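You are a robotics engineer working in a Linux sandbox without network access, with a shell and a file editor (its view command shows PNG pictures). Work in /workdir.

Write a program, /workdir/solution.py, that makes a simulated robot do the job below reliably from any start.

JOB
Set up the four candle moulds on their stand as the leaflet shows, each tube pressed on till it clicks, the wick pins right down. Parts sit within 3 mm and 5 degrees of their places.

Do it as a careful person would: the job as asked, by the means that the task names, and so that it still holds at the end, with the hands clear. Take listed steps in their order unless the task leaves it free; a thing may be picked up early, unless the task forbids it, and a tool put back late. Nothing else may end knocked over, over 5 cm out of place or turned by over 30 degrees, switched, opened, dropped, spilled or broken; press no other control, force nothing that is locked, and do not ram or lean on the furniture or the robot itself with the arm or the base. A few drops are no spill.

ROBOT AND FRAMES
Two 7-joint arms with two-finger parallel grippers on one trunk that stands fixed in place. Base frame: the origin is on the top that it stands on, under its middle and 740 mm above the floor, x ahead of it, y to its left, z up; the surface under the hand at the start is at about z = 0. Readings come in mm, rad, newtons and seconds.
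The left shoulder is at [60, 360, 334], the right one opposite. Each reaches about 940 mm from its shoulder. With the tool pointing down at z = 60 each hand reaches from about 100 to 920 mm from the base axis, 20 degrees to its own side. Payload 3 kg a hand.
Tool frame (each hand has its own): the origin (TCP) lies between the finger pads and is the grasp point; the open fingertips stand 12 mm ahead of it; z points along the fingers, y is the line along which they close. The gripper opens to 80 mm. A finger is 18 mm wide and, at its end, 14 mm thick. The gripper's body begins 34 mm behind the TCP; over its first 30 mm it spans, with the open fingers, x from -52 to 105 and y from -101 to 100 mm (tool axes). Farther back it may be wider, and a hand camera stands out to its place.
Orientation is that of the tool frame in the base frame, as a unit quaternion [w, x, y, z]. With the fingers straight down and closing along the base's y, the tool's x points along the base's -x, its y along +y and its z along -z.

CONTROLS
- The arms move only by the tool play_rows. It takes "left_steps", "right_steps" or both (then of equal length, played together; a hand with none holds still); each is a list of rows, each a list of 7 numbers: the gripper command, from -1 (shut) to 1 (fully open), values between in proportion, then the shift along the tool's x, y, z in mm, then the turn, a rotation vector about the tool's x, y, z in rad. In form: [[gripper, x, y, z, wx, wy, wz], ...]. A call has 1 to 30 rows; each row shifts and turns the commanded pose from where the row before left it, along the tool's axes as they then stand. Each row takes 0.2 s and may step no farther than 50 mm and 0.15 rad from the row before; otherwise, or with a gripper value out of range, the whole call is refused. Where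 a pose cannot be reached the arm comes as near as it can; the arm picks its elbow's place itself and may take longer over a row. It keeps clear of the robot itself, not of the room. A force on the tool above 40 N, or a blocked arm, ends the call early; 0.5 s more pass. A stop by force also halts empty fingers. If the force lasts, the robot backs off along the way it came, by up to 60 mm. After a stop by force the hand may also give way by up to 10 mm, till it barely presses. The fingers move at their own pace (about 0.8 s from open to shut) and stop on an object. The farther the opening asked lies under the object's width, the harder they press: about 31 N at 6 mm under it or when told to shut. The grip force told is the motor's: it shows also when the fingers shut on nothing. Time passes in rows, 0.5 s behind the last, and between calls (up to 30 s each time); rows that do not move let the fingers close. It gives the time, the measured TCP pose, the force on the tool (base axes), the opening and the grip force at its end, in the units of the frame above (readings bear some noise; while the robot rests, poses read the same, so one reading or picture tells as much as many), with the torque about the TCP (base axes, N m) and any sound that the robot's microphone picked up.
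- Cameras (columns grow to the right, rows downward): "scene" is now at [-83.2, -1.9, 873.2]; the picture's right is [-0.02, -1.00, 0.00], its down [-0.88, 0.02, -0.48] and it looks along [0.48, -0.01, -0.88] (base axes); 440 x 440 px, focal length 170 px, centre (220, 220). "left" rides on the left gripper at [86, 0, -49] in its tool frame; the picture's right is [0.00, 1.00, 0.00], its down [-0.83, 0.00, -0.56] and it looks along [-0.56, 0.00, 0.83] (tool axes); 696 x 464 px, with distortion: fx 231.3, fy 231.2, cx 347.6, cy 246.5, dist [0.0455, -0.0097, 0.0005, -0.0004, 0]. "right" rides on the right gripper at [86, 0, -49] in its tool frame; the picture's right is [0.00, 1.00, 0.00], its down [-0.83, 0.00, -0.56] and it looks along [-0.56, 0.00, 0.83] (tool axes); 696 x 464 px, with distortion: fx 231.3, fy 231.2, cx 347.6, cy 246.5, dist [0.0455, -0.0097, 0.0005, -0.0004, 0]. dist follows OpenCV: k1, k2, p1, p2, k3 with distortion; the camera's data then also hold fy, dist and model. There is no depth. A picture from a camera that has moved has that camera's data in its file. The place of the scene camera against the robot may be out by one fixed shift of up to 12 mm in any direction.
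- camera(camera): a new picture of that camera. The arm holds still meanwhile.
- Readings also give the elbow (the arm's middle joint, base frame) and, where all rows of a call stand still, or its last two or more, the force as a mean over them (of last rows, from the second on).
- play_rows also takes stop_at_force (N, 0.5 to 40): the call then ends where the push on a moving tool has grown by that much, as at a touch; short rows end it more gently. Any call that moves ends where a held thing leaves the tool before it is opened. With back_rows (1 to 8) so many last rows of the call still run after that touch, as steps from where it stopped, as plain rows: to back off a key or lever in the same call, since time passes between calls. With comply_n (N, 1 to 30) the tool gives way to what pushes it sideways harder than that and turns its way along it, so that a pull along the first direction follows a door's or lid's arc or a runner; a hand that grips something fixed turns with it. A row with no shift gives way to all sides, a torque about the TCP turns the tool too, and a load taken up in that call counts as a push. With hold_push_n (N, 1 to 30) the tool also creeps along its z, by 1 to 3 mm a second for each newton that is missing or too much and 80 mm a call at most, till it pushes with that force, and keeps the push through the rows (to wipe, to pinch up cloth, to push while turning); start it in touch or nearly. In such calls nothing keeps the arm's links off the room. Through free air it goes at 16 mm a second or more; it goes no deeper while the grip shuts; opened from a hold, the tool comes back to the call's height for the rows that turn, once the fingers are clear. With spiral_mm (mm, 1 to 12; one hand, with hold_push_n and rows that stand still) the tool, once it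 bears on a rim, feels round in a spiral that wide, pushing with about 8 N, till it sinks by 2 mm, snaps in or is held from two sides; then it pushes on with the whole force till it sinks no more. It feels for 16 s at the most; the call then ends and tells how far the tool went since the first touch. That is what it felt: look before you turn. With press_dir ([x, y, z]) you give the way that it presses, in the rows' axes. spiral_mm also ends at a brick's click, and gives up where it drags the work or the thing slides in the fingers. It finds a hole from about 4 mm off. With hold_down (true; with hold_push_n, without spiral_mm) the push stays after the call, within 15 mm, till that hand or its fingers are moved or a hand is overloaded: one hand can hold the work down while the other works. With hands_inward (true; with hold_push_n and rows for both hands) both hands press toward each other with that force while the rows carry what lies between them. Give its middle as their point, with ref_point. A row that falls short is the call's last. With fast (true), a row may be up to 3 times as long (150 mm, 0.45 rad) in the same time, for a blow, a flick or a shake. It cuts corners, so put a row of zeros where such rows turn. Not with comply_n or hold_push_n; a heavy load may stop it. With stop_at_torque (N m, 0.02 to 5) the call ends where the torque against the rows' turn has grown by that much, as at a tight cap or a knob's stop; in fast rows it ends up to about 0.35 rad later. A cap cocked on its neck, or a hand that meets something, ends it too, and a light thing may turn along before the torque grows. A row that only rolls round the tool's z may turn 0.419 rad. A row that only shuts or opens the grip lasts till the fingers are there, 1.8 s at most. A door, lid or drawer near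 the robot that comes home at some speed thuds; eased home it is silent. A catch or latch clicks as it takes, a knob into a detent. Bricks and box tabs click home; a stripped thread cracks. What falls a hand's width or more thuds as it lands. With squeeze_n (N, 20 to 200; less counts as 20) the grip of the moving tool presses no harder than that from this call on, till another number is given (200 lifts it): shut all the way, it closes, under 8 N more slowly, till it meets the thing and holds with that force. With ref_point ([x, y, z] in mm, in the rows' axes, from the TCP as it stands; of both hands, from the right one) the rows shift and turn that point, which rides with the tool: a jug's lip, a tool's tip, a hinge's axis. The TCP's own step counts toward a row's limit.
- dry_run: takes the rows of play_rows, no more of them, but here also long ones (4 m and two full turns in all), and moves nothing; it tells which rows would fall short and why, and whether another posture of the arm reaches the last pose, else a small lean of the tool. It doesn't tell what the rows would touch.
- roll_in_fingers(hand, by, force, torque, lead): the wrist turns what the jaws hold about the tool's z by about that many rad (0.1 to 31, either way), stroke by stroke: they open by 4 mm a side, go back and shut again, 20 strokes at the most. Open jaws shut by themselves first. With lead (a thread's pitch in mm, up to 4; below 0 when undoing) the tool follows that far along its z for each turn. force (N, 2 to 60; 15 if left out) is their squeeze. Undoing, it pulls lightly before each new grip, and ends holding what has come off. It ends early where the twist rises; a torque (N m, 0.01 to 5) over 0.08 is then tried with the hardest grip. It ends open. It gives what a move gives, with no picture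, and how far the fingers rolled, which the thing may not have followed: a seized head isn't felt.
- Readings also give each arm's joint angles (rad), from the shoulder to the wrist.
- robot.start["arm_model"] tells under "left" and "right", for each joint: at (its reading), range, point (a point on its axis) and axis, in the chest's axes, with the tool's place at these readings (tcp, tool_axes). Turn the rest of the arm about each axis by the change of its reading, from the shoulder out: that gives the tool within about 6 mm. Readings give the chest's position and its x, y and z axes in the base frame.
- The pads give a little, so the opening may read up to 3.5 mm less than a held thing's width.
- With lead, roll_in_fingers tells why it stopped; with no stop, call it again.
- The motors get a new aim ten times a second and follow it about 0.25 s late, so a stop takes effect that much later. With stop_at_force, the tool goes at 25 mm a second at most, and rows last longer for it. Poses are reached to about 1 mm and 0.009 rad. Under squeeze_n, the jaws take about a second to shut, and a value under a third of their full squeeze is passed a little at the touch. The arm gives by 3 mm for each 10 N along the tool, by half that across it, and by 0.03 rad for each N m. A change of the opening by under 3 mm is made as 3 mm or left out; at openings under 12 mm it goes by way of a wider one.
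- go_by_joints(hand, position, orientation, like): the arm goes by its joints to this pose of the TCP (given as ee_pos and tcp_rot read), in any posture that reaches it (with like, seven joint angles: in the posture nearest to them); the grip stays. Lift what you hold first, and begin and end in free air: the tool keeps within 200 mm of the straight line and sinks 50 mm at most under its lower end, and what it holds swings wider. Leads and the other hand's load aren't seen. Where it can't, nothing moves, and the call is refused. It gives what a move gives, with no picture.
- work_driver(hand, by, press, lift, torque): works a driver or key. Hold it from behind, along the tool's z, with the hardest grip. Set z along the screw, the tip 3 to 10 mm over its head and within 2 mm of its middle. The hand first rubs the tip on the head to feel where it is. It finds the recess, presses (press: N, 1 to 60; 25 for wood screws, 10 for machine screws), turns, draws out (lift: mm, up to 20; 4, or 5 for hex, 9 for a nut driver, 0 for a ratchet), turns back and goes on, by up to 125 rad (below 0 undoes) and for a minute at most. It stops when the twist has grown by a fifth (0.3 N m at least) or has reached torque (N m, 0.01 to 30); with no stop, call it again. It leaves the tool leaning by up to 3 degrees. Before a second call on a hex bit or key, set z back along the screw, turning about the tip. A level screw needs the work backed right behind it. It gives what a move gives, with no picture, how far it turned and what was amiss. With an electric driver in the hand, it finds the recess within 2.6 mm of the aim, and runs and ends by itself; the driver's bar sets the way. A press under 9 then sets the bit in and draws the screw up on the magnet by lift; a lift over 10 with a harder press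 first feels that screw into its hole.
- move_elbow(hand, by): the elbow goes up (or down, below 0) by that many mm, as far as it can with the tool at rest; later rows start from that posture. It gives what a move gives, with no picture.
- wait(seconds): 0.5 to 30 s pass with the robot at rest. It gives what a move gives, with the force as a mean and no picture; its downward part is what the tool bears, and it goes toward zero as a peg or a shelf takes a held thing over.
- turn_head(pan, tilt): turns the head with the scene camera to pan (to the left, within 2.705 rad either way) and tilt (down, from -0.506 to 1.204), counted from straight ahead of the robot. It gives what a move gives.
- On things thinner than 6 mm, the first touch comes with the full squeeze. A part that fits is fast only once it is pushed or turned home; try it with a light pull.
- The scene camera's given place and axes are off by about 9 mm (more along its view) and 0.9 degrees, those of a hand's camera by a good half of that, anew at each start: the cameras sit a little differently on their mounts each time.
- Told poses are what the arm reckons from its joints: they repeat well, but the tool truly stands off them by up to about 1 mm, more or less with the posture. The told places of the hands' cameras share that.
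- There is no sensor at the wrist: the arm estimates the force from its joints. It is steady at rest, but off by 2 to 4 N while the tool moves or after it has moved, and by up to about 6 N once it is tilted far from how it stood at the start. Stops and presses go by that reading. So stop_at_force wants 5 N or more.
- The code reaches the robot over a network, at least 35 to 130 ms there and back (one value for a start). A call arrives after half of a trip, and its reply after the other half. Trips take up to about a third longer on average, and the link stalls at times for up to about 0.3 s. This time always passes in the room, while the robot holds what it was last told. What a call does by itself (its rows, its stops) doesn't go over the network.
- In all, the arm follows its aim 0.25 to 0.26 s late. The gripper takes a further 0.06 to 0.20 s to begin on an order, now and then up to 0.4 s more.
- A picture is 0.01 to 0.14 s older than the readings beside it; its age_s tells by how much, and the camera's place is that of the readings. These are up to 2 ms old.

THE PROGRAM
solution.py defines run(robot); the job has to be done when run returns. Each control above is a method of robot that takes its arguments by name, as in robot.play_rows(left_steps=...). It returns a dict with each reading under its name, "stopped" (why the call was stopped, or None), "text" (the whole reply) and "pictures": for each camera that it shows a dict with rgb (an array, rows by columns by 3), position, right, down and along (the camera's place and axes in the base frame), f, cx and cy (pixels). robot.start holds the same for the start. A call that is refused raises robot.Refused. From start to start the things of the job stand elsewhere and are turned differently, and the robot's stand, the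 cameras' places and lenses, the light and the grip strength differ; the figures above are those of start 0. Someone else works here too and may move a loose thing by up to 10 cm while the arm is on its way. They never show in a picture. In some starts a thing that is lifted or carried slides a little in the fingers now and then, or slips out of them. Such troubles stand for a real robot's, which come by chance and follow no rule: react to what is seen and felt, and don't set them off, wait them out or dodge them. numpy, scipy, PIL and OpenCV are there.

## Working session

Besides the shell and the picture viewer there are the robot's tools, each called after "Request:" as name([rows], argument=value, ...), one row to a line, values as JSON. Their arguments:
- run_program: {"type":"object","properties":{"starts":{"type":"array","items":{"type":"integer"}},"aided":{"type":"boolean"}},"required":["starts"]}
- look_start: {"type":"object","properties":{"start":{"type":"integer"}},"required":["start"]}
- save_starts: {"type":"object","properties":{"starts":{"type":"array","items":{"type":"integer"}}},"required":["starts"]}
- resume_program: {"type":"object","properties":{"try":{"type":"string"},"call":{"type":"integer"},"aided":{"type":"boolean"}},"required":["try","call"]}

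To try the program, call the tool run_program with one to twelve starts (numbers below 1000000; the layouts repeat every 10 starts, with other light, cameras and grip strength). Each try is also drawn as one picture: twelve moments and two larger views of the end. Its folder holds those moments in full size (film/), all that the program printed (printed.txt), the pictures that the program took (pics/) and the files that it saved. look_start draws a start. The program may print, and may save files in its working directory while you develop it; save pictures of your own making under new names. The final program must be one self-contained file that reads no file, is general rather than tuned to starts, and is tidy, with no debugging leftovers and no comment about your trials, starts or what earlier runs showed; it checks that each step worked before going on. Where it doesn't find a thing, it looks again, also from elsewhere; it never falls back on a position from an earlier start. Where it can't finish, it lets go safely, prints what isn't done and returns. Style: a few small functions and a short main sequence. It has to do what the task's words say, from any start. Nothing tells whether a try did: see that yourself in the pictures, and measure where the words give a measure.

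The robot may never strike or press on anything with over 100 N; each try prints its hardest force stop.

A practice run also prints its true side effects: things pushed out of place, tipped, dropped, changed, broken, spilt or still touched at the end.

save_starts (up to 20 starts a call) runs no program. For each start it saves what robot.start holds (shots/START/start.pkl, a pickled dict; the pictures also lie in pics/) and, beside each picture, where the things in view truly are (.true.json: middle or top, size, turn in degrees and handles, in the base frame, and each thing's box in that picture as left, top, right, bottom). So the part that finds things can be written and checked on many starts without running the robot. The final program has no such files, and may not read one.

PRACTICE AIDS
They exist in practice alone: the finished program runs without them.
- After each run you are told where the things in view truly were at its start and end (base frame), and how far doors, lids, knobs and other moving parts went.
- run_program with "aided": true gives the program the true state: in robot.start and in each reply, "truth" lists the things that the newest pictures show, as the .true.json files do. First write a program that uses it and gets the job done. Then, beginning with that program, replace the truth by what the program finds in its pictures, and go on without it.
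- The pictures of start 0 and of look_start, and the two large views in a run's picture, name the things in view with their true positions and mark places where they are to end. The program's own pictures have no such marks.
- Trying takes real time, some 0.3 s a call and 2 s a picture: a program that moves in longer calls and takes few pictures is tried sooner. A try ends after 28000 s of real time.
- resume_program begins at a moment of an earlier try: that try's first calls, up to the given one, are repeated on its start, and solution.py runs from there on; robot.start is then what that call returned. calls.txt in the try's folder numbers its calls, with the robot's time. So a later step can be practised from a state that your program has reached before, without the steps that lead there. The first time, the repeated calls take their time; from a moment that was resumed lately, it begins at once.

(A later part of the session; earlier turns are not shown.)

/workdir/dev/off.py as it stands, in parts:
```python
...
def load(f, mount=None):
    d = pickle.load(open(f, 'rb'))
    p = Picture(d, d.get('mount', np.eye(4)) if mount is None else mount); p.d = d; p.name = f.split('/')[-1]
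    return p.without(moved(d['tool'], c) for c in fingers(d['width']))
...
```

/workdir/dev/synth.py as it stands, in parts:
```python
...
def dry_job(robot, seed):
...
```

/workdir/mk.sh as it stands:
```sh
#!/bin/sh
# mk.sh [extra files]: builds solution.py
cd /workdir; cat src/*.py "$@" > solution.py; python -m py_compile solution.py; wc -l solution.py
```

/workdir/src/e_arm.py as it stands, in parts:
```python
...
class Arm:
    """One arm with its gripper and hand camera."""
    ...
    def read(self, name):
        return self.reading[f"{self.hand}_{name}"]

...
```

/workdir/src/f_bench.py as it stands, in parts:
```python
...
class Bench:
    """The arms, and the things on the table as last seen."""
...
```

View /workdir/v/a.png

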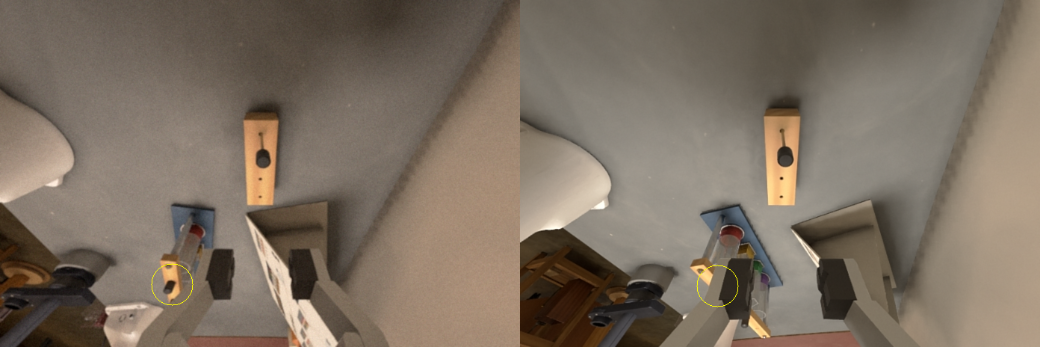

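```bash
cd /workdir; ./mk.sh dev/trace.py; cat dev/sum.py | head -40
```

```text
1362 solution.py
import glob, re, sys, pickle, numpy as np
for d in sorted(sum((glob.glob(f'/workdir/runs/{g}') for g in sys.argv[1:]), [])):
    L = open(d + '/log.txt').read().split('\n'); cur = ''; ev = []
    for l in L:
        m = re.search(r'carry_out +<(\w\w\w)\S* (?:mould.s )?(\w)\w+ (\w).*?( ASIDE)?>$', l)
        if m: cur = m[1] + m[2]; ev.append(' ' + cur + m[3].upper() + ('>' if m[4] else ''))
        elif 'since the first touch' in l: ev.append('@')
        elif 'seated => False' in l: ev.append('!S')
        elif 'press => False' in l: ev.append('!P')
        elif ' swing ' in l: ev.append('U')
        elif '~' in l and 'left the tool' in l: ev.append('SLIP')
        elif 'MOVED' in l: ev.append('m')
        elif 'RAISED' in l: ev.append('#')
        elif (m := re.search(r'lower => (\d\d+)', l)) and 'p' == cur[-1]: ev.append('!' + m[1])
    ag = [float(m[1]) for l in L if (m := re.search(r'(?:locate_stand|seated|match|seat_of) .*agree (\S+)', l))]
    last = {}; pins = {}
    for f in sorted(glob.glob(d + '/p*.pkl')):
        p = pickle.load(open(f, 'rb'))
        for t in p['truth'] or []:
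            if t['name'] == 'wick pin':
                for k in [k for k in pins if np.hypot(k[0] - t['centre'][0], k[1] - t['centre'][1]) < 20]: del pins[k]
                pins[tuple(t['centre'][:2])] = t['foot_top_z'][0]
            else: last[t['name']] = t
    msg = ''
    if last:
        s = last['candle mould stand']; c = complex(*s['centre'][:2]); r = np.exp(1j * np.radians(s['yaw'])); worst = 0
        for sh, x in (('round', -108), ('square', -36), ('hexagonal', 36), ('oval', 108)):
            for k, z in (('foot', 11), ('tube', 27)):
                t = last[f'{sh} {k}']; worst = max(worst, abs(complex(*t['centre'][:2]) - c - r * x))
                if t['foot_top_z'][0] != z or t['tilt'] > 1: msg += f" {sh} {k} z{t['foot_top_z'][0]} t{t['tilt']}"
            zs = [z for k, z in pins.items() if abs(complex(*k) - c - r * x) < 4]
            if zs != [13]: msg += f' {sh} pin {zs}'
        if last['wick bar']['foot_top_z'][0] not in (121, 122): msg += ' bar'
        msg = f'worst {worst:.1f}' + msg
    e = L[-2].split()
    print(d.split('/')[-1][4:], ''.join(ev), '|', f'minag {min(ag, default=0):.2f}', msg, 'cpu', e[3][:4] if len(e) > 3 else e, 'elb', e[-1])
```

Request:
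run_program(starts=[170,171,172,173,174,175,176,177,178,179], aided=true)

```text
start 170: the program ran to its end; ended at 659 s after 583 calls; force stops 0; side effects: none; picture: runs/052_start170/film.png
truly, at the start (base frame, mm): candle mould stand middle [322.0, 34.0, 70.0], turned -88.0 degrees; round foot middle [466.0, 178.0, 13.0], turned -63.0 degrees; hexagonal foot middle [345.0, 366.0, 13.0], turned -77.0 degrees; oval foot middle [412.0, 369.0, 13.0], turned -86.0 degrees; wick pin middle [564.0, 365.0, 77.0], turned -122.0 degrees; wick pin middle [543.0, 331.0, 77.0], turned -122.0 degrees; wick pin middle [522.0, 296.0, 77.0], turned -122.0 degrees; wick pin middle [501.0, 262.0, 77.0], turned -122.0 degrees; round tube middle [192.0, -282.0, 40.0], turned -105.0 degrees; square tube middle [365.0, -338.0, 40.0], turned -111.0 degrees; oval tube middle [246.0, -287.0, 40.0], turned -84.0 degrees; leaflet middle [552.0, -106.0, 133.0], turned -89.0 degrees; pin block middle [531.0, 313.0, 25.0], turned -122.0 degrees
truly, at the end (base frame, mm): candle mould stand middle [322.0, 34.0, 70.0], turned -88.0 degrees; round foot middle [316.0, 141.0, 24.0], turned -178.0 degrees; square foot middle [320.0, 69.0, 24.0], turned 92.0 degrees; hexagonal foot middle [323.0, -2.0, 24.0], turned -147.0 degrees; oval foot middle [327.0, -74.0, 24.0], turned -86.0 degrees; wick bar middle [322.0, 34.0, 129.0], turned -88.0 degrees; wick pin middle [327.0, -74.0, 83.0], turned 92.0 degrees; wick pin middle [323.0, -3.0, 83.0], turned -88.0 degrees; wick pin middle [320.0, 70.0, 83.0], turned -87.0 degrees; round tube middle [316.0, 141.0, 67.0], turned -162.0 degrees; square tube middle [320.0, 69.0, 67.0], turned 2.0 degrees; hexagonal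 tube middle [323.0, -2.0, 67.0], turned -147.0 degrees; oval tube middle [327.0, -74.0, 67.0], turned -87.0 degrees
All four moulds are set up.

start 171: the program ran to its end; ended at 675 s after 603 calls; force stops 0; side effects: none; picture: runs/052_start171/film.png
truly, at the start (base frame, mm): candle mould stand middle [301.0, 39.0, 70.0], turned -98.0 degrees; round foot middle [363.0, 272.0, 13.0], turned -105.0 degrees; hexagonal foot middle [352.0, 385.0, 13.0], turned -109.0 degrees; wick pin middle [471.0, 410.0, 77.0], turned -87.0 degrees; wick pin middle [473.0, 370.0, 77.0], turned -88.0 degrees; wick pin middle [475.0, 330.0, 77.0], turned -87.0 degrees; wick pin middle [477.0, 290.0, 77.0], turned -87.0 degrees; round tube middle [146.0, -242.0, 40.0], turned -71.0 degrees; square tube middle [452.0, -275.0, 40.0], turned -98.0 degrees; hexagonal tube middle [276.0, -227.0, 40.0], turned -103.0 degrees; oval tube middle [365.0, -220.0, 40.0], turned -113.0 degrees; leaflet middle [588.0, 21.0, 133.0], turned -76.0 degrees; pin block middle [473.0, 349.0, 25.0], turned -87.0 degrees
truly, at the end (base frame, mm): candle mould stand middle [301.0, 39.0, 70.0], turned -98.0 degrees; round foot middle [315.0, 146.0, 24.0], turned -130.0 degrees; square foot middle [305.0, 75.0, 24.0], turned -98.0 degrees; hexagonal foot middle [297.0, 4.0, 24.0], turned 142.0 degrees; oval foot middle [286.0, -67.0, 24.0], turned -98.0 degrees; wick bar middle [301.0, 40.0, 129.0], turned -98.0 degrees; wick pin middle [305.0, 76.0, 84.0], turned -97.0 degrees; wick pin middle [297.0, 5.0, 84.0], turned -98.0 degrees; wick pin middle [286.0, -66.0, 84.0], turned -127.0 degrees; round tube middle [315.0, 146.0, 67.0], turned -175.0 degrees; square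 tube middle [305.0, 75.0, 67.0], turned -8.0 degrees; hexagonal tube middle [297.0, 4.0, 67.0], turned -157.0 degrees; oval tube middle [286.0, -67.0, 67.0], turned -97.0 degrees
Trouble: a part slipped out of the right hand.
All four moulds are set up.

start 172: the program ran to its end; ended at 636 s after 542 calls; force stops 0; side effects: none; picture: runs/052_start172/film.png
truly, at the start (base frame, mm): candle mould stand middle [307.0, 25.0, 70.0], turned -87.0 degrees; round foot middle [351.0, 264.0, 13.0], turned -104.0 degrees; hexagonal foot middle [347.0, 364.0, 13.0], turned -76.0 degrees; wick pin middle [477.0, 359.0, 77.0], turned -103.0 degrees; wick pin middle [468.0, 320.0, 77.0], turned -103.0 degrees; wick pin middle [459.0, 281.0, 77.0], turned -103.0 degrees; wick pin middle [450.0, 242.0, 77.0], turned -103.0 degrees; round tube middle [207.0, -250.0, 40.0], turned -121.0 degrees; square tube middle [368.0, -354.0, 40.0], turned -84.0 degrees; hexagonal tube middle [296.0, -221.0, 40.0], turned -96.0 degrees; oval tube middle [372.0, -269.0, 40.0], turned -61.0 degrees; leaflet middle [584.0, -72.0, 133.0], turned -76.0 degrees; pin block middle [463.0, 300.0, 25.0], turned -103.0 degrees
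truly, at the end (base frame, mm): candle mould stand middle [307.0, 25.0, 70.0], turned -87.0 degrees; round foot middle [301.0, 132.0, 24.0], turned -96.0 degrees; square foot middle [304.0, 61.0, 24.0], turned -87.0 degrees; hexagonal foot middle [309.0, -11.0, 24.0], turned -146.0 degrees; oval foot middle [314.0, -83.0, 24.0], turned -86.0 degrees; wick bar middle [307.0, 25.0, 129.0], turned -86.0 degrees; wick pin middle [314.0, -82.0, 84.0], turned -87.0 degrees; wick pin middle [310.0, -10.0, 84.0], turned -86.0 degrees; wick pin middle [304.0, 62.0, 84.0], turned -87.0 degrees; round tube middle [301.0, 132.0, 67.0], turned -165.0 degrees; square tube middle [304.0, 61.0, 67.0], turned 3.0 degrees; hexagonal tube middle [309.0, -11.0, 67.0], turned -26.0 degrees; oval tube middle [314.0, -83.0, 67.0], turned 93.0 degrees
All four moulds are set up.

start 173: the program ran to its end; ended at 715 s after 626 calls; force stops 0; side effects: none; picture: runs/052_start173/film.png
truly, at the start (base frame, mm): candle mould stand middle [295.0, 4.0, 70.0], turned -84.0 degrees; round foot middle [367.0, 261.0, 13.0], turned -105.0 degrees; square foot middle [231.0, 233.0, 13.0], turned -66.0 degrees; hexagonal foot middle [368.0, 382.0, 13.0], turned -125.0 degrees; oval foot middle [267.0, 342.0, 13.0], turned -117.0 degrees; wick bar middle [168.0, -20.0, 7.0], turned -80.0 degrees; wick pin middle [461.0, 369.0, 77.0], turned -55.0 degrees; wick pin middle [483.0, 336.0, 77.0], turned -55.0 degrees; wick pin middle [506.0, 303.0, 77.0], turned -55.0 degrees; wick pin middle [529.0, 270.0, 77.0], turned -55.0 degrees; round tube middle [226.0, -276.0, 40.0], turned -111.0 degrees; square tube middle [348.0, -346.0, 40.0], turned -98.0 degrees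; hexagonal tube middle [309.0, -253.0, 40.0], turned -91.0 degrees; oval tube middle [378.0, -249.0, 40.0], turned -95.0 degrees; leaflet middle [578.0, -11.0, 133.0], turned -108.0 degrees; pin block middle [495.0, 318.0, 25.0], turned -55.0 degrees
truly, at the end (base frame, mm): candle mould stand middle [295.0, 4.0, 70.0], turned -84.0 degrees; round foot middle [284.0, 112.0, 24.0], turned -136.0 degrees; square foot middle [291.0, 40.0, 24.0], turned -84.0 degrees; hexagonal foot middle [298.0, -32.0, 24.0], turned 156.0 degrees; oval foot middle [305.0, -103.0, 24.0], turned -84.0 degrees; wick bar middle [295.0, 4.0, 129.0], turned -84.0 degrees; wick pin middle [292.0, 39.0, 83.0], turned -85.0 degrees; wick pin middle [299.0, -31.0, 83.0], turned -85.0 degrees; wick pin middle [305.0, -104.0, 83.0], turned -100.0 degrees; round tube middle [284.0, 112.0, 67.0], turned -159.0 degrees; square tube middle [291.0, 40.0, 67.0], turned 6.0 degrees; hexagonal tube middle [298.0, -32.0, 67.0], turned -144.0 degrees; oval tube middle [305.0, -103.0, 67.0], turned -83.0 degrees
All four moulds are set up.

start 174: the program ran to its end; ended at 725 s after 765 calls; force stops 0; side effects: none; picture: runs/052_start174/film.png
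truly, at the start (base frame, mm): candle mould stand middle [292.0, 49.0, 70.0], turned -92.0 degrees; round foot middle [376.0, 285.0, 13.0], turned -74.0 degrees; square foot middle [152.0, 247.0, 13.0], turned -124.0 degrees; hexagonal foot middle [423.0, 365.0, 13.0], turned -100.0 degrees; oval foot middle [190.0, 341.0, 13.0], turned -83.0 degrees; wick bar middle [186.0, 11.0, 7.0], turned -86.0 degrees; wick pin middle [530.0, 406.0, 77.0], turned -100.0 degrees; wick pin middle [523.0, 367.0, 77.0], turned -100.0 degrees; wick pin middle [516.0, 327.0, 77.0], turned -100.0 degrees; wick pin middle [509.0, 288.0, 77.0], turned -100.0 degrees; round tube middle [170.0, -292.0, 40.0], turned -113.0 degrees; square tube middle [438.0, -239.0, 40.0], turned -126.0 degrees; hexagonal tube middle [259.0, -184.0, 40.0], turned -79.0 degrees; oval tube middle [443.0, -153.0, 40.0], turned -126.0 degrees; hexagonal candle middle [660.0, -380.0, 41.0], turned -90.0 degrees; square candle middle [660.0, -460.0, 41.0], turned -70.0 degrees
truly, at the end (base frame, mm): candle mould stand middle [292.0, 49.0, 70.0], turned -92.0 degrees; round foot middle [295.0, 156.0, 24.0], turned -34.0 degrees; square foot middle [292.0, 85.0, 24.0], turned 178.0 degrees; hexagonal foot middle [291.0, 14.0, 24.0], turned -152.0 degrees; oval foot middle [288.0, -59.0, 24.0], turned -91.0 degrees; wick bar middle [291.0, 50.0, 129.0], turned 88.0 degrees; wick pin middle [288.0, -59.0, 84.0], turned -107.0 degrees; wick pin middle [290.0, 14.0, 84.0], turned -92.0 degrees; wick pin middle [292.0, 86.0, 84.0], turned -91.0 degrees; round tube middle [295.0, 156.0, 67.0], turned 179.0 degrees; square tube middle [292.0, 85.0, 67.0], turned -92.0 degrees; hexagonal tube middle [291.0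, 14.0, 67.0], turned -92.0 degrees; oval tube middle [288.0, -59.0, 67.0], turned -92.0 degrees
All four moulds are set up.

start 175: the program ran to its end; ended at 832 s after 860 calls; force stops 0; side effects: none; picture: runs/052_start175/film.png
truly, at the start (base frame, mm): candle mould stand middle [265.0, 39.0, 70.0], turned -94.0 degrees; round foot middle [311.0, 288.0, 13.0], turned -92.0 degrees; square foot middle [222.0, 287.0, 13.0], turned -72.0 degrees; hexagonal foot middle [314.0, 397.0, 13.0], turned -74.0 degrees; wick bar middle [141.0, 56.0, 7.0], turned -97.0 degrees; wick pin middle [451.0, 377.0, 77.0], turned -104.0 degrees; wick pin middle [442.0, 339.0, 77.0], turned -104.0 degrees; wick pin middle [432.0, 300.0, 77.0], turned -104.0 degrees; wick pin middle [423.0, 261.0, 77.0], turned -104.0 degrees; round tube middle [296.0, -308.0, 40.0], turned -107.0 degrees; square tube middle [409.0, -276.0, 40.0], turned -85.0 degrees; hexagonal tube middle [185.0, -210.0, 40.0], turned -123.0 degrees; oval tube middle [335.0, -206.0, 40.0], turned -84.0 degrees; leaflet middle [575.0, -87.0, 133.0], turned -90.0 degrees; pin block middle [436.0, 318.0, 25.0], turned -104.0 degrees
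truly, at the end (base frame, mm): candle mould stand middle [265.0, 39.0, 70.0], turned -94.0 degrees; round foot middle [273.0, 147.0, 24.0], turned -85.0 degrees; square foot middle [268.0, 75.0, 24.0], turned 86.0 degrees; hexagonal foot middle [263.0, 4.0, 24.0], turned -154.0 degrees; oval foot middle [258.0, -68.0, 24.0], turned -94.0 degrees; wick bar middle [266.0, 39.0, 129.0], turned -94.0 degrees; wick pin middle [258.0, -68.0, 83.0], turned -94.0 degrees; wick pin middle [263.0, 3.0, 83.0], turned -94.0 degrees; round tube middle [273.0, 147.0, 67.0], turned 170.0 degrees; square tube middle [268.0, 75.0, 67.0], turned -4.0 degrees; hexagonal tube middle [263.0, 4.0, 67.0], turned -34.0 degrees; oval tube middle [258.0, -68.0, 67.0], turned -94.0 degrees
All four moulds are set up.

start 176: the program ran to its end; ended at 672 s after 661 calls; force stops 0; side effects: none; picture: runs/052_start176/film.png
truly, at the start (base frame, mm): candle mould stand middle [257.0, 0.0, 70.0], turned -99.0 degrees; round foot middle [301.0, 253.0, 13.0], turned -77.0 degrees; square foot middle [223.0, 276.0, 13.0], turned -112.0 degrees; hexagonal foot middle [318.0, 345.0, 13.0], turned -85.0 degrees; oval foot middle [145.0, 243.0, 13.0], turned -59.0 degrees; wick bar middle [133.0, -51.0, 7.0], turned -94.0 degrees; wick pin middle [405.0, 385.0, 77.0], turned -65.0 degrees; wick pin middle [422.0, 349.0, 77.0], turned -65.0 degrees; wick pin middle [439.0, 313.0, 77.0], turned -65.0 degrees; wick pin middle [456.0, 277.0, 77.0], turned -65.0 degrees; round tube middle [186.0, -297.0, 40.0], turned -102.0 degrees; square tube middle [419.0, -338.0, 40.0], turned -119.0 degrees; hexagonal tube middle [233.0, -252.0, 40.0], turned -81.0 degrees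; oval tube middle [406.0, -217.0, 40.0], turned -109.0 degrees; leaflet middle [575.0, -122.0, 133.0], turned -90.0 degrees; pin block middle [430.0, 330.0, 25.0], turned -65.0 degrees
truly, at the end (base frame, mm): candle mould stand middle [257.0, 0.0, 70.0], turned -99.0 degrees; round foot middle [274.0, 107.0, 24.0], turned -56.0 degrees; square foot middle [263.0, 35.0, 24.0], turned 171.0 degrees; hexagonal foot middle [252.0, -35.0, 24.0], turned -99.0 degrees; oval foot middle [241.0, -106.0, 24.0], turned 82.0 degrees; wick bar middle [257.0, 0.0, 129.0], turned 81.0 degrees; wick pin middle [274.0, 107.0, 83.0], turned -114.0 degrees; wick pin middle [263.0, 36.0, 83.0], turned -98.0 degrees; wick pin middle [252.0, -35.0, 83.0], turned -99.0 degrees; wick pin middle [241.0, -106.0, 83.0], turned -129.0 degrees; round tube middle [274.0, 107.0, 67.0], turned -171.0 degrees; square tube middle [263.0, 35.0, 67.0], turned -99.0 degrees; hexagonal tube middle [252.0, -35.0, 67.0], turned -159.0 degrees; oval tube middle [241.0, -106.0, 67.0], turned -98.0 degrees
All four moulds are set up.

start 177: the program ran to its end; ended at 623 s after 562 calls; force stops 0; side effects: none; picture: runs/052_start177/film.png
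truly, at the start (base frame, mm): candle mould stand middle [331.0, 21.0, 70.0], turned -94.0 degrees; round foot middle [373.0, 267.0, 13.0], turned -81.0 degrees; square foot middle [299.0, 264.0, 13.0], turned -57.0 degrees; hexagonal foot middle [370.0, 354.0, 13.0], turned -75.0 degrees; oval foot middle [252.0, 395.0, 13.0], turned -96.0 degrees; wick bar middle [213.0, 127.0, 7.0], turned -88.0 degrees; wick pin middle [455.0, 319.0, 77.0], turned -91.0 degrees; wick pin middle [455.0, 279.0, 77.0], turned -91.0 degrees; wick pin middle [454.0, 239.0, 77.0], turned -91.0 degrees; wick pin middle [453.0, 199.0, 77.0], turned -91.0 degrees; round tube middle [226.0, -329.0, 40.0], turned -97.0 degrees; square tube middle [349.0, -300.0, 40.0], turned -96.0 degrees; hexagonal tube middle [202.0, -243.0, 40.0], turned -116.0 degrees; oval tube middle [329.0, -208.0, 40.0], turned -96.0 degrees; leaflet middle [563.0, -93.0, 133.0], turned -106.0 degrees; pin block middle [453.0, 258.0, 25.0], turned -91.0 degrees
truly, at the end (base frame, mm): candle mould stand middle [331.0, 21.0, 70.0], turned -94.0 degrees; round foot middle [337.0, 128.0, 24.0], turned 3.0 degrees; square foot middle [334.0, 56.0, 24.0], turned -94.0 degrees; hexagonal foot middle [329.0, -15.0, 24.0], turned -154.0 degrees; oval foot middle [324.0, -87.0, 24.0], turned -94.0 degrees; wick bar middle [331.0, 21.0, 129.0], turned -94.0 degrees; wick pin middle [324.0, -87.0, 83.0], turned -79.0 degrees; wick pin middle [329.0, -15.0, 83.0], turned -94.0 degrees; wick pin middle [334.0, 57.0, 83.0], turned -94.0 degrees; round tube middle [337.0, 128.0, 67.0], turned -165.0 degrees; square tube middle [334.0, 56.0, 67.0], turned -4.0 degrees; hexagonal tube middle [329.0, -15.0, 67.0], turned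 -95.0 degrees; oval tube middle [324.0, -87.0, 67.0], turned -94.0 degrees
All four moulds are set up.

start 178: the program ran to its end; ended at 643 s after 594 calls; force stops 0; side effects: none; picture: runs/052_start178/film.png
truly, at the start (base frame, mm): candle mould stand middle [294.0, 51.0, 70.0], turned -92.0 degrees; round foot middle [363.0, 297.0, 13.0], turned -97.0 degrees; square foot middle [283.0, 329.0, 13.0], turned -59.0 degrees; hexagonal foot middle [371.0, 418.0, 13.0], turned -85.0 degrees; oval foot middle [197.0, 369.0, 13.0], turned -102.0 degrees; wick bar middle [170.0, 40.0, 7.0], turned -77.0 degrees; wick pin middle [447.0, 410.0, 77.0], turned -55.0 degrees; wick pin middle [470.0, 378.0, 77.0], turned -55.0 degrees; wick pin middle [493.0, 345.0, 77.0], turned -55.0 degrees; wick pin middle [516.0, 312.0, 77.0], turned -55.0 degrees; round tube middle [236.0, -306.0, 40.0], turned -123.0 degrees; square tube middle [348.0, -299.0, 40.0], turned -69.0 degrees; hexagonal tube middle [196.0, -189.0, 40.0], turned -74.0 degrees; oval tube middle [305.0, -175.0, 40.0], turned -87.0 degrees; leaflet middle [573.0, -22.0, 133.0], turned -108.0 degrees; pin block middle [481.0, 360.0, 25.0], turned -55.0 degrees
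truly, at the end (base frame, mm): candle mould stand middle [294.0, 51.0, 70.0], turned -92.0 degrees; round foot middle [297.0, 159.0, 24.0], turned -80.0 degrees; square foot middle [295.0, 87.0, 24.0], turned -92.0 degrees; hexagonal foot middle [293.0, 16.0, 24.0], turned -152.0 degrees; oval foot middle [290.0, -56.0, 24.0], turned -92.0 degrees; wick bar middle [294.0, 52.0, 129.0], turned -92.0 degrees; wick pin middle [293.0, 17.0, 84.0], turned -91.0 degrees; wick pin middle [291.0, -55.0, 84.0], turned -107.0 degrees; round tube middle [297.0, 159.0, 67.0], turned -178.0 degrees; square tube middle [295.0, 87.0, 67.0], turned -2.0 degrees; hexagonal tube middle [293.0, 16.0, 67.0], turned 28.0 degrees; oval tube middle [290.0, -56.0, 67.0], turned 88.0 degrees
All four moulds are set up.

start 179: the program ran to its end; ended at 697 s after 665 calls; force stops 0; side effects: none; picture: runs/052_start179/film.png
truly, at the start (base frame, mm): candle mould stand middle [324.0, 18.0, 70.0], turned -80.0 degrees; round foot middle [467.0, 173.0, 13.0], turned -76.0 degrees; square foot middle [175.0, 228.0, 13.0], turned -66.0 degrees; hexagonal foot middle [382.0, 301.0, 13.0], turned -91.0 degrees; oval foot middle [287.0, 252.0, 13.0], turned -104.0 degrees; wick bar middle [158.0, -22.0, 7.0], turned -99.0 degrees; wick pin middle [518.0, 364.0, 77.0], turned -95.0 degrees; wick pin middle [515.0, 324.0, 77.0], turned -95.0 degrees; wick pin middle [511.0, 284.0, 77.0], turned -95.0 degrees; wick pin middle [507.0, 244.0, 77.0], turned -95.0 degrees; round tube middle [238.0, -352.0, 40.0], turned -106.0 degrees; square tube middle [350.0, -314.0, 40.0], turned -54.0 degrees; hexagonal tube middle [249.0, -223.0, 40.0], turned -64.0 degrees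; oval tube middle [416.0, -216.0, 40.0], turned -79.0 degrees; leaflet middle [576.0, -138.0, 133.0], turned -95.0 degrees; pin block middle [512.0, 303.0, 25.0], turned -95.0 degrees
truly, at the end (base frame, mm): candle mould stand middle [324.0, 18.0, 70.0], turned -80.0 degrees; round foot middle [305.0, 124.0, 24.0], turned -97.0 degrees; square foot middle [318.0, 53.0, 24.0], turned -80.0 degrees; hexagonal foot middle [330.0, -18.0, 24.0], turned -140.0 degrees; oval foot middle [343.0, -88.0, 24.0], turned -79.0 degrees; wick bar middle [324.0, 18.0, 129.0], turned -80.0 degrees; wick pin middle [343.0, -87.0, 84.0], turned -80.0 degrees; wick pin middle [330.0, -17.0, 84.0], turned -80.0 degrees; wick pin middle [318.0, 54.0, 84.0], turned -80.0 degrees; round tube middle [305.0, 124.0, 67.0], turned 176.0 degrees; square tube middle [318.0, 53.0, 67.0], turned 100.0 degrees; hexagonal tube middle [330.0, -18.0, 67.0], turned -20.0 degrees; oval tube middle [343.0, -88.0, 67.0], turned -80.0 degrees
All four moulds are set up.
```

```bash
cd /workdir; python dev/sum.py '052_*'
```

```text
start170  roufL squfR@ hexfL ovafL routL squtR hextL ovatL> ovatL wicbL roupL squpL hexpL ovapL | minag 0.55 worst 2.4 cpu 86.6 elb 462.0
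start171  roufLm roufRm roufR squfR hexfL ovafL> ovafL routL squtR hextL ovatR wicbRSLIP# wicbR roupL squpL hexpL ovapL | minag 0.67 worst 1.4 cpu 55.0 elb 455.0
start172  roufR squfR@ hexfL@ ovafR> ovafL routL squtR hextL ovatR wicbR roupR!11 squpL hexpL ovapL | minag 0.70 worst 1.8 cpu 53.1 elb 456.0
start173  roufR squfR> squfR squfR@ hexfL ovafR> ovafL wicbR> routL squtR hextL ovatR wicbL@ roupL squpL hexpL ovapL | minag 0.65 worst 1.4 cpu 74.7 elb 451.0
start174  roufR@ squfR> squfR squfR hexfL ovafR> ovafL wicbR> routR> routL squtR hextL ovatR wicbR roupL squpL hexpL ovapL | minag 0.60 worst 1.3 cpu 88.9 elb 478.0
start175  roufR squfRm squfR> squfR@ hexfL hexfL ovafR> ovafR> ovafL ovafL> ovafLU wicbR> routLm squtR hextL ovatL wicbR@ roupR roupR squpL hexpL!119 ovapL | minag 0.61 worst 1.0 cpu 139. elb 462.1
start176  roufR squfR@ hexfR@ ovafR> ovafR wicbL> routR squtR hextL ovatR wicbR roupL squpL hexpL ovapL | minag 0.53 worst 1.1 cpu 84.8 elb 496.9
start177  roufR squfR> squfR squfR hexfL@ ovafL> ovafL routL squtR@ hextL ovatL wicbR roupR squpL hexpL ovapL | minag 0.46 worst 1.7 cpu 52.5 elb 456.0
start178  roufR squfR hexfL ovafR> ovafL routL squtL hextL ovatL wicbL!S wicbR@ roupL squpL hexpL ovapL | minag 0.58 worst 1.0 cpu 90.1 elb 445.0
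start179  roufR squfRm squfL>m squfL> squfR@ hexfL@ ovafR> ovafL routL squtL hextL ovatL> ovatR wicbL roupL squpL hexpL!120 ovapL | minag 0.50 worst 0.6 cpu 74.4 elb 486.0
```

```bash
cd /workdir; grep -E "carry_out|seated|lower|RAISED|swing|MOVED" runs/052_start175/log.txt | sed -n 8,42p | cut -c1-190; echo; grep -n -A32 "carry_out *<wick bar" runs/052_start178/log.txt | grep -v -E "grip|DRY" | cut -c1-200 | head -44
```

```text
 164.6 #179  carry_out  <square foot right cost 22 lean -0 shift 0 askew -0 [280.2 279.9  19. ]@45.0 -> [268.9  73.2  29.9]@86.9>
 189.2 #199    lower => 3.02
 199.5 #201    lower => 0.42
 201.4 #204    seated => True
 210.8 #212  carry_out  <hexagonal foot left cost 29 lean -20 shift 0 askew -0 [307.4 393.4  21.4]@-13.8 -> [263.7   1.8  31.9]@-93.0>
 217.7 #220  carry_out  <hexagonal foot left cost 28 lean -20 shift 0 askew -0 [313.8 396.6  21.4]@-14.2 -> [263.7   1.8  31.9]@-93.0>
 239.7 #239    lower => 1.03
 241.9 #242    seated => True
 256.0 #282  carry_out  <oval foot right cost 103 lean -30 shift 0 askew 90 [213.1 397.4  21.9]@-28.4 -> [395.8  84.2  21.9]@135.0 ASIDE>
 282.1 #327  carry_out  <oval foot right cost 96 lean -30 shift 0 askew 90 [213.6 405.2  21.9]@-27.6 -> [400.   80.   21.9]@135.0 ASIDE>
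 317.4 #348    lower => 1.33
 331.3 #388  carry_out  <oval foot left cost 51 lean 20 shift 0 askew -0 [400.6  79.4  21.4]@44.9 -> [257.5 -68.   31.8]@-94.0>
 354.0 #426  carry_out  <oval foot left cost 76 lean -0 shift 0 askew 90 [401.1  78.2  19. ]@-26.4 -> [400. 120.  19.]@-45.0 ASIDE>
 389.5 #442    lower => -0.77
 391.4 #476  carry_out  <oval foot left cost 51 lean 20 shift 0 askew -0 [400.  120.   21.4]@45.2 -> [257.5 -68.   31.8]@-94.0>
 440.5 #496    lower => 0.08
 442.4 #499    seated => True
 450.1 #504  swing left [589.3 329.8 300.3]@0.2 (0, 0, 0, 2.18, -0.07, 0.98)
 461.6 #559  carry_out  <wick bar right cost 101 lean -20 shift 60 askew -0 [146.5 111.2  17.4]@84.0 -> [242.4 282.4  17.4]@45.0 ASIDE>
 513.9 #578    lower => 1.28
 528.5 #590  carry_out  <round tube left cost 25 lean -10 shift 0 askew -0 [ 300.1 -310.4   72.4]@19.2 -> [272.9 146.9  98.5]@-64.2>
 540.9 #599   MOVED hexagonal tube [ 187.9 -214.5    0. ]@177.6 -> [ 184.5 -210.     0. ]@56.8 0.75
 556.6 #612    lower => 0.78
 565.0 #621  carry_out  <square tube right cost 16 lean -0 shift 0 askew -0 [ 412.9 -277.2   71. ]@6.2 -> [267.6  75.4  97.4]@85.9>
 586.0 #641    lower => 0.88
 596.5 #652  carry_out  <hexagonal tube left cost 27 lean 10 shift 0 askew -0 [ 184.5 -210.    72.4]@176.8 -> [264.2   1.6  99.2]@-93.1>
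 623.8 #673    lower => 1.11
 626.5 #678  carry_out  <oval tube left cost 21 lean 10 shift 0 askew -0 [ 338.4 -208.1   72.4]@-83.6 -> [257.4 -68.5  98.9]@-94.0>
 645.0 #696    lower => 1.46
 660.6 #712  carry_out  <wick bar right cost 37 lean -20 shift 60 askew -0 [242.8 282.1  17.4]@44.6 -> [269.   99.4 139.1]@86.1>
 688.1 #732    lower => 11.28
 692.2 #734    lower => 0.48
 694.1 #737    seated => True
 694.1 #739  carry_out  <round mould's pin right cost 26 lean -0 shift 0 askew -0 [424.3 264.2 144. ]@77.2 -> [272.4 145.6 151.6]@86.7>
 700.0 #747  carry_out  <round mould's pin right cost 26 lean -0 shift 0 askew -0 [422.  258.1 144. ]@77.2 -> [272.4 145.6 151.6]@86.7>

147: 424.6 #426  carry_out  <wick bar left cost 60 lean -20 shift -100 askew -0 [148.6 137.2  17.4]@-77.3 -> [297.5 151.5 139. ]@-92.0>
149- 455.6 #433   fit49 match wick bar [-1.1 -0.3  1.   0.   0.   0.1] agree 0.76 [170.1  40.6   1. ]@-77.2 ([170.0, 40.0, 7.0], -77.0, 0, 0.0)
150- 457.5 #435   fit50 match wick bar [ 0.2 -0.   0.8  0.   0.  -0.1] agree 0.76 [170.1  40.5   0.8]@-77.3 ([170.0, 40.0, 7.0], -77.0, 0, 0.0)
152- 463.2 #439   deliver  <wick bar left cost 60 lean -20 shift -100 askew -0 [148.6 137.2  17.4]@-77.3 -> [297.5 151.5 139. ]@-92.0>
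153- 467.8 #444    fit51 weigh [ 0.2 -0.1 -0.8 -0.   0.8 -0.1] [383.9  47.5 161.1]@-92.1 ([384.0, 47.0], 162.0, -92.0, 0)
154- 467.8 #444    fit51 locate_stand stand [-0.6 -0.1  0.4 -0.   0.   0.1] agree 0.80 [293.9  52.3   0.4]@-92.0 ([294.0, 51.0, 70.0], -92.0, 0, 0.0)
155- 469.5 #446    fit52 weigh [-0.2  0.8 -0.2  0.1  0.1  0.2] [383.2  49.3 151.5]@-92.0 ([383.0, 49.0], 151.0, -92.0, 1)
156- 469.5 #446    fit52 locate_stand stand [ 0.4  0.2  0.3 -0.   0.   0.1] agree 0.60 [294.1  51.9   0.3]@-91.9 ([294.0, 51.0, 70.0], -92.0, 0, 0.0)
157- 473.6 #448     ~ [297.0, 151.7, 138.5] [1.5, 1.0, 2.9] 26.0 stopped in row 8 (left hand): touch
158- 473.6 #448    lower => -0.62
160- 475.6 #451     fit53 locate_stand stand [ 0.9 -0.  -0.3 -0.   0.  -0.2] agree 0.89 [294.1  50.9  -0.3]@-92.1 ([294.0, 51.0, 70.0], -92.0, 0, 0.0)
161- 475.6 #451    seated => False
162: 482.3 #457  carry_out  <wick bar right cost 14 lean -0 shift 0 askew -0 [293.7  51.5 138.2]@88.1 -> [294.1  50.8 136.7]@87.9>
165- 496.5 #468   deliver  <wick bar right cost 14 lean -0 shift 0 askew -0 [293.7  51.5 138.2]@88.1 -> [294.1  50.8 136.7]@87.9>
166- 498.5 #471    fit54 weigh [-0.  -0.2 -0.4 -0.   0.2 -0.1] [384.5  47.5 161. ]@87.6 ([384.0, 48.0], 161.0, -92.0, 0)
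167- 498.5 #471    fit54 locate_stand stand [ 0.   0.2  0.1 -0.  -0.   0. ] agree 0.68 [294.2  50.9   0.1]@-92.1 ([294.0, 51.0, 70.0], -92.0, 0, 0.0)
168- 500.0 #473    fit55 weigh [-0.4  0.2 -0.4 -0.   0.   0. ] [383.8  47.  152. ]@88.1 ([384.0, 48.0], 152.0, -92.0, 0)
169- 500.0 #473    fit55 locate_stand stand [ 0.3 -0.   0.  -0.  -0.   0.1] agree 0.64 [294.2  50.6   0. ]@-92.0 ([294.0, 51.0, 70.0], -92.0, 0, 0.0)
170- 503.5 #475     ~ [294.4, 51.6, 153.1] [-3.0, 0.1, -0.1] 25.7 stopped in row 5 (right hand): touch
171- 503.5 #475    lower => 15.23
172- 508.9 #476    ~ [294.1, 50.7, 137.9] [-0.9, 0.3, 0.5] 25.7 the right tool went since the first touch: [-0.5, -1.1, -0.1] stopped in row 1 (right hand): it sank and bears again, or is held from tw
173- 509.9 #477     ~ [294.2, 51.1, 137.8] [-0.3, 1.5, 1.5] 25.7 stopped in row 2 (right hand): touch
174- 509.9 #477    lower => -0.07
176- 511.8 #480     fit56 locate_stand stand [-0.1 -0.2  0.2 -0.  -0.  -0.1] agree 1.00 [294.1  50.7   0.2]@-92.1 ([294.0, 51.0, 70.0], -92.0, 0, 0.0)
177- 511.8 #480    seated => True
178- 520.2 #487  carry_out  <round mould's pin left cost 31 lean -10 shift 0 askew -0 [446.8 408.3 145.4]@-55.4 -> [298.  158.7 152.6]@-92.1>
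180- 524.4 #491   fit57 match pin block [-1.4  0.3 -0.1  0.   0.   0.2] agree 0.95 [480.4 360.2  -0.1]@-55.1 ([481.0, 360.0, 25.0], -55.0, 0, 0.0)
181- 525.6 #493   fit58 match pin block [ 0.3  0.4  0.   0.   0.  -0.1] agree 0.95 [480.9 360.2   0. ]@-55.2 ([481.0, 360.0, 25.0], -55.0, 0, 0.0)
183- 531.5 #497   deliver  <round mould's pin left cost 31 lean -10 shift 0 askew -0 [446.8 408.3 145.4]@-55.4 -> [298.  158.7 152.6]@-92.1>
184- 536.4 #502    fit59 weigh [ 0.5  0.  -1.6 -0.  -0.1  0. ] [297.2 122.2 156.4]@-92.1 ([297.0, 123.0], 158.0, -92.0, 1)
185- 536.4 #502    fit59 seat_of wick bar [-0.7  0.3  0.   0.   0.   0. ] agree 0.68 [294.3  51.5 122. ]@-92.1 ([294.0, 51.0, 129.0], -92.0, 2, 121.0)
186- 537.3 #504    fit60 weigh [ 0.   0.3  0.2  0.1  0.  -0. ] [296.  124.2 148.6]@-92.1 ([296.0, 125.0], 150.0, -92.0, 0)
187- 537.3 #504    fit60 seat_of wick bar [-0.6  0.3  0.   0.   0.   0. ] agree 0.70 [294.4  51.4 122. ]@-92.0 ([294.0, 51.0, 129.0], -92.0, 2, 121.0)
188- 544.3 #506     ~ [298.8, 160.4, 162.9] [-0.4, -3.7, 1.2] 15.0 stopped in row 28 (left hand): touch
189- 544.3 #506    lower => 9.14
191- 546.5 #509     fit61 seat_of wick bar [-1.   0.5  0.   0.   0.  -0. ] agree 0.86 [294.6  51.8 122. ]@-92.1 ([294.0, 52.0, 129.0], -92.0, 0, 122.0)
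192- 546.5 #509    seated => True
193- 546.5 #511  carry_out  <square mould's pin left cost 26 lean -0 shift 0 askew -0 [469.5 376.6 144. ]@-55.2 -> [295.4  86.8 151.2]@-92.1>
```

```bash
cd /workdir; cat dev/t6.py; nproc
```

```text
exec(open('/workdir/dev/off.py').read())
class Rb: start = {}
B = pickle.load(open('dev/layouts.pkl', 'rb'))
def desc(w):
    G = w.grasp; g = between(downward(), level(yaw=-yaw_of(G.tool)) @ G.tool)
    return f'{G.part.name[:3]}{G.part.kind[0]} {G.arm.hand[0]} {w.cost:.0f} l{-g[4]:.0f}' + (f' s{G.tool[0,3]:.0f}' if G.part.kind == 'bar' else '') + (f' ASIDE y{yaw_of(G.tool):.0f} {w.goal[:2,3]} {yaw_of(w.goal):.0f}' if w.aside else '')
Arm.pose = property(lambda s: s.rest); Arm.reaches = lambda *a: True; Bench.park = lambda *a: 0
for s in map(int, sys.argv[1:]):
    b = Bench(Rb); t0 = time.time()
    for t in b.things[:-4]: t.put(B[s][t.name])
    out = []
    for part in b.feet + [None] + b.tubes + [b.bar] + b.pins:
        if part is None:
            w = plan(b, b.bar, b.tubes)
            if w and w.aside: out.append(desc(w)); b.bar.put(w.goal)
            continue
        for _ in range(3):
            w = plan(b, part); out.append(desc(w) if w else f'**{part.name} none**')
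            if not w or not w.aside: break
            part.put(w.goal)
        part.put(b.stand.pose @ part.seat, b.stand)
    print(s, ' | '.join(out), round(time.time() - t0))
2
```

```bash
cd /workdir; cat dev/off.py; python - <<'E'
import pickle
B=pickle.load(open('dev/layouts.pkl','rb')); print(type(B),len(B), list(B)[:3] if isinstance(B,dict) else '')
E
grep -l layouts.pkl dev/*.py; ./mk.sh; (timeout 560 python dev/t6.py $(seq 10 29) > /tmp/o1.txt & timeout 560 python dev/t6.py $(seq 30 49) > /tmp/o2.txt; wait); cat /tmp/o1.txt /tmp/o2.txt | wc -l; grep -h none /tmp/o1.txt /tmp/o2.txt | cut -c1-420
```

```text
import glob, pickle, time, sys
from PIL import Image
import os
exec(''.join(open(f).read() for f in sorted(glob.glob('/workdir/src/*.py'))))
np.set_printoptions(precision=2, suppress=True, linewidth=170)
def load(f, mount=None):
    d = pickle.load(open(f, 'rb'))
    p = Picture(d, d.get('mount', np.eye(4)) if mount is None else mount); p.d = d; p.name = f.split('/')[-1]
    return p.without(moved(d['tool'], c) for c in fingers(d['width']))
def truth_of(pics):
    out = {}
    for p in pics:
        for t in p.d['truth'] or []: out[t['name'].replace('candle mould ', '')] = t
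    return out
def terr(pose, t, sym=180):
    return np.r_[pose[:2, 3] - t['centre'][:2], (yaw_of(pose) - t['yaw'] + sym / 2) % sym - sym / 2]
def show(p, L, box=None, sc=3, mask=True):
    im = (cv2.cvtColor(p.lab, cv2.COLOR_Lab2RGB) * 255).clip(0, 255).astype(np.uint8)
    if mask: im[p.clear == 0] //= 2
    uv = np.concatenate([p.project(moved(M, E[p.facing(E, M), :3])) for E, M in L] + [np.zeros((0, 2))])
    if box is None:
        ok = uv[(uv > 0).all(1) & (uv < (696, 464)).all(1)]
        if not len(ok): ok = np.array([[340, 230.]])
        lo = np.clip(ok.min(0) - 14, 0, [680, 450]).astype(int); hi = np.clip(ok.max(0) + 14, lo + 10, [696, 464]).astype(int); box = (*lo, *hi)
    im = cv2.resize(im[box[1]:box[3], box[0]:box[2]], None, fx=sc, fy=sc, interpolation=cv2.INTER_CUBIC)
    for u in uv:
        q = (u - box[:2] + .5) * sc - .5
        if abs(q).max() < 1e4: cv2.circle(im, (int(round(q[0])), int(round(q[1]))), 1 if sc > 1.5 else 0, (0, 255, 255), -1)
    return im[::-1, ::-1]
def sheet(ims, f, W=1800):
    x = y = h = 0; pos = []
    for i in ims:
        if x + i.shape[1] > W and x > 0: x = 0; y += h + 2; h = 0
        pos.append((x, y)); x += i.shape[1] + 2; h = max(h, i.shape[0])
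    S = Image.new('RGB', (max(p[0] + i.shape[1] for p, i in zip(pos, ims)), y + h))
    for i, p in zip(ims, pos): S.paste(Image.fromarray(np.ascontiguousarray(i)), p)
    S.save(f)
STARTS = (0, 1, 2, 3, 4, 5, 6, 7, 8, 9, 11, 16)
<class 'dict'> 12 [0, 1, 2]
dev/t5.py
dev/t6.py
1226 solution.py
0Traceback (most recent call last):
  File "/workdir/dev/t6.py", line 10, in <module>
    for t in b.things[:-4]: t.put(B[s][t.name])
                                  ~^^^
KeyError: 10
Traceback (most recent call last):
  File "/workdir/dev/t6.py", line 10, in <module>
    for t in b.things[:-4]: t.put(B[s][t.name])
                                  ~^^^
KeyError: 30
```

```bash
cd /workdir; ls dev; grep -l -i -E "rng|random" dev/*.py; cat dev/t7.py 2>/dev/null
```

```text
ba.py
chk.py
col.py
crop.py
drop.py
ed.py
elb.py
elb2.py
final_043.py
fk.py
g1.py
g2.py
g3.py
g4.py
g5.py
g6.py
geo.py
geom.py
held.pkl
held.py
held2.py
hues.py
layouts.pkl
lib0.py
mont.py
mounts.pkl
oddgrasps.py
off.py
p1.py
p2.py
pin.py
pinpics.pkl
re1.py
reg.py
see.py
sum.py
synth.py
t1.py
t10.py
t11.py
t12.py
t2.py
t3.py
t4.py
t5.py
t6.py
t7.py
t8.py
t9.py
t_phys.py
t_survey.py
top.py
trace.py
wb.py
x1.pkl
x2.pkl
dev/geo.py
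dev/synth.py
dev/t10.py
dev/t3.py
exec(open('/workdir/dev/off.py').read()); exec(open('/workdir/dev/synth.py').read())
class Rb: start = {}
Arm.pose = property(lambda s: s.rest); Arm.reaches = lambda *a: True; Bench.park = lambda *a: 0
def state(seed, name):
    b = Bench(Rb); scatter(b, seed); part = next(p for p in b.parts if p.name == name)
    for p in b.feet + b.tubes + [b.bar] + b.pins:
        if p is part or (part is b.bar and p.kind == 'tube'): break
        p.put(b.stand.pose @ p.seat, b.stand)
    return b, part
def draw(b, sc=0.8):
    im = np.full((int(700 * sc), int(1100 * sc), 3), 255, np.uint8)
    G = np.mgrid[0:700:1 / sc, -550:550:1 / sc].transpose(1, 2, 0)[:im.shape[0], :im.shape[1]]; P = G.reshape(-1, 2)
    S = np.vstack([b.solids(), MAST_AND_WALLS, ARM_BASES]); h = np.max((beside(P, S) < 0) * S[:, 6].clip(0, 270), axis=1).reshape(G.shape[:2])
    im[h > 0] = cv2.applyColorMap(np.uint8(h / 270 * 255), cv2.COLORMAP_JET)[h > 0]
    return im[::-1, ::-1]
if __name__ == '__main__':
  ims = []
  for seed, name in ((21, "oval mould's pin"), (23, 'oval tube'), (44, 'wick bar')):
    b, part = state(seed, name); ims.append(draw(b, 0.5))
    solids = np.vstack([b.solids(but=part), MAST_AND_WALLS, ARM_BASES])
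    for rough in (False, True):
        takes = holds(grasps(b.arms, part, rough), part.pose, solids)
        print(seed, name, rough, len(takes), [(g.arm.hand[0], *g.key[2:], round(p[0][0])) for g, p in takes.items()][:14])
    fin = holds(grasps(b.arms, part), b.stand.pose @ part.seat, solids); print(' finals', len(fin), [(g.arm.hand[0], *g.key[2:]) for g in fin][:20])
    w = plan(b, part); print(' plan', w and desc(w), 'stand', b.stand.pose[:2, 3], yaw_of(b.stand.pose), 'leaflet', b.leaflet.pose[:2, 3], yaw_of(b.leaflet.pose))
  cv2.imwrite('v/t7.png', np.hstack(ims))
```

```bash
cd /workdir; cat dev/synth.py
```

```text
import time, pickle, re
def footprint(t):
    return moved(t.pose, np.c_[rectangle(210, 100)[:, :2], 0 * rectangle(210, 100)[:, 0]]) if t.kind == 'leaflet' else t.points
def scatter(b, seed):
    rng = np.random.default_rng(seed); U = rng.uniform
    R = dict(stand=(250, 340, -5, 55, -100, -80), leaflet=(548, 625, -145, 30, -110, -70), block=(425, 535, 250, 365, -127, -53), bar=(125, 220, -60, 135, -103, -75),
             foot=(140, 475, 165, 425, -128, -52), tube=(140, 460, -360, -148, -128, -52))
    while True:
        for t in b.things[:-4]: t.put(None)
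        for t in b.things[:-4]:
            for _ in range(60):
                r = R[t.kind]; t.put(level(U(*r[:2]), U(*r[2:4]), 0, U(*r[4:])))
                others = np.vstack([MAST_FOOT, MAST_AND_WALLS[:1]] + [solids_at(o, o.pose) for o in b.things[:-4] if o is not t and o.pose is not None])
                if beside(footprint(t), others).min() > (9 if t.kind == 'tube' else 16) and beside(t.pose[None, :, 3], ARM_BASES).min() > 46: break
            else: break
        else: return
def desc(w):
    G = w.grasp; return f'{G.part.name[:3]}{G.part.kind[0]}{G.arm.hand[0].upper()}{w.cost:.0f}' + '>' * w.aside
def dry_job(robot, seed):
    b = Bench(robot); scatter(b, seed); out = []
    for a in b.arms: a.reading = REST.get(a.hand, robot.start)
    def work(parts, coming=()):
        for _ in range(3 * len(parts) + 3):
            left = [p for p in parts if not p.done]
            if not left: return
            w = choose(b, left, coming)
            if not w:
                out.append('**' + str([(p.name, *np.round([*p.pose[:2, 3], yaw_of(p.pose)]).tolist()) for p in left]))
                if coming: return
                left[0].done = True; left[0].put(b.stand.pose @ left[0].seat, b.stand); continue
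            if coming and not w.aside: return
            out.append(desc(w)); p = w.grasp.part
            if w.aside: p.put(w.goal)
            else: p.put(b.stand.pose @ p.seat, b.stand); p.done = True
        out.append('**LOOP')
    work(b.feet); work([b.bar], b.tubes); work(b.tubes); work([b.bar]); work(b.pins)
    return ' '.join(out)
REST = {}
def run(robot):
    b = Bench(robot); out = open('synth.txt', 'w')
    for arm in b.arms: arm.go(at_height(arm.pose, 400)); arm.sweep(arm.rest)
    for arm in b.arms: REST[arm.hand] = arm.reading
    for seed in SEEDS[int(robot.start['left_ee_pos'][0] > SPLIT)::2]:
        t = time.process_time(); print(seed, dry_job(robot, seed), round(time.process_time() - t), file=out, flush=True)
```

```bash
cd /workdir; cat > dev/t13.py <<'E'
exec(open('/workdir/dev/off.py').read()); exec(open('/workdir/dev/synth.py').read())
class Rb: start = {}
Arm.pose = property(lambda s: s.rest); Arm.reaches = lambda *a: True; Bench.park = lambda *a: 0
for seed in map(int, sys.argv[1:]):
    t = time.process_time(); print(seed, dry_job(Rb, seed), round(time.process_time() - t), flush=True)
E
export OMP_NUM_THREADS=1 OPENBLAS_NUM_THREADS=1; (timeout 570 python dev/t13.py $(seq 100 159) > /tmp/o1.txt & timeout 570 python dev/t13.py $(seq 160 219) > /tmp/o2.txt; wait); cat /tmp/o1.txt /tmp/o2.txt | wc -l; grep -h '\*\*' /tmp/o1.txt /tmp/o2.txt | cut -c1-420
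```

```text
32
164 roufR28 squfL49 hexfR33 ovafL44 **[('wick bar', 132.0, -30.0, -79.0)] routR21 squtL41 hextL43 ovatL21 **[('wick bar', 132.0, -30.0, -79.0)] roupL31 squpL27 hexpL25 ovapL24 32
```

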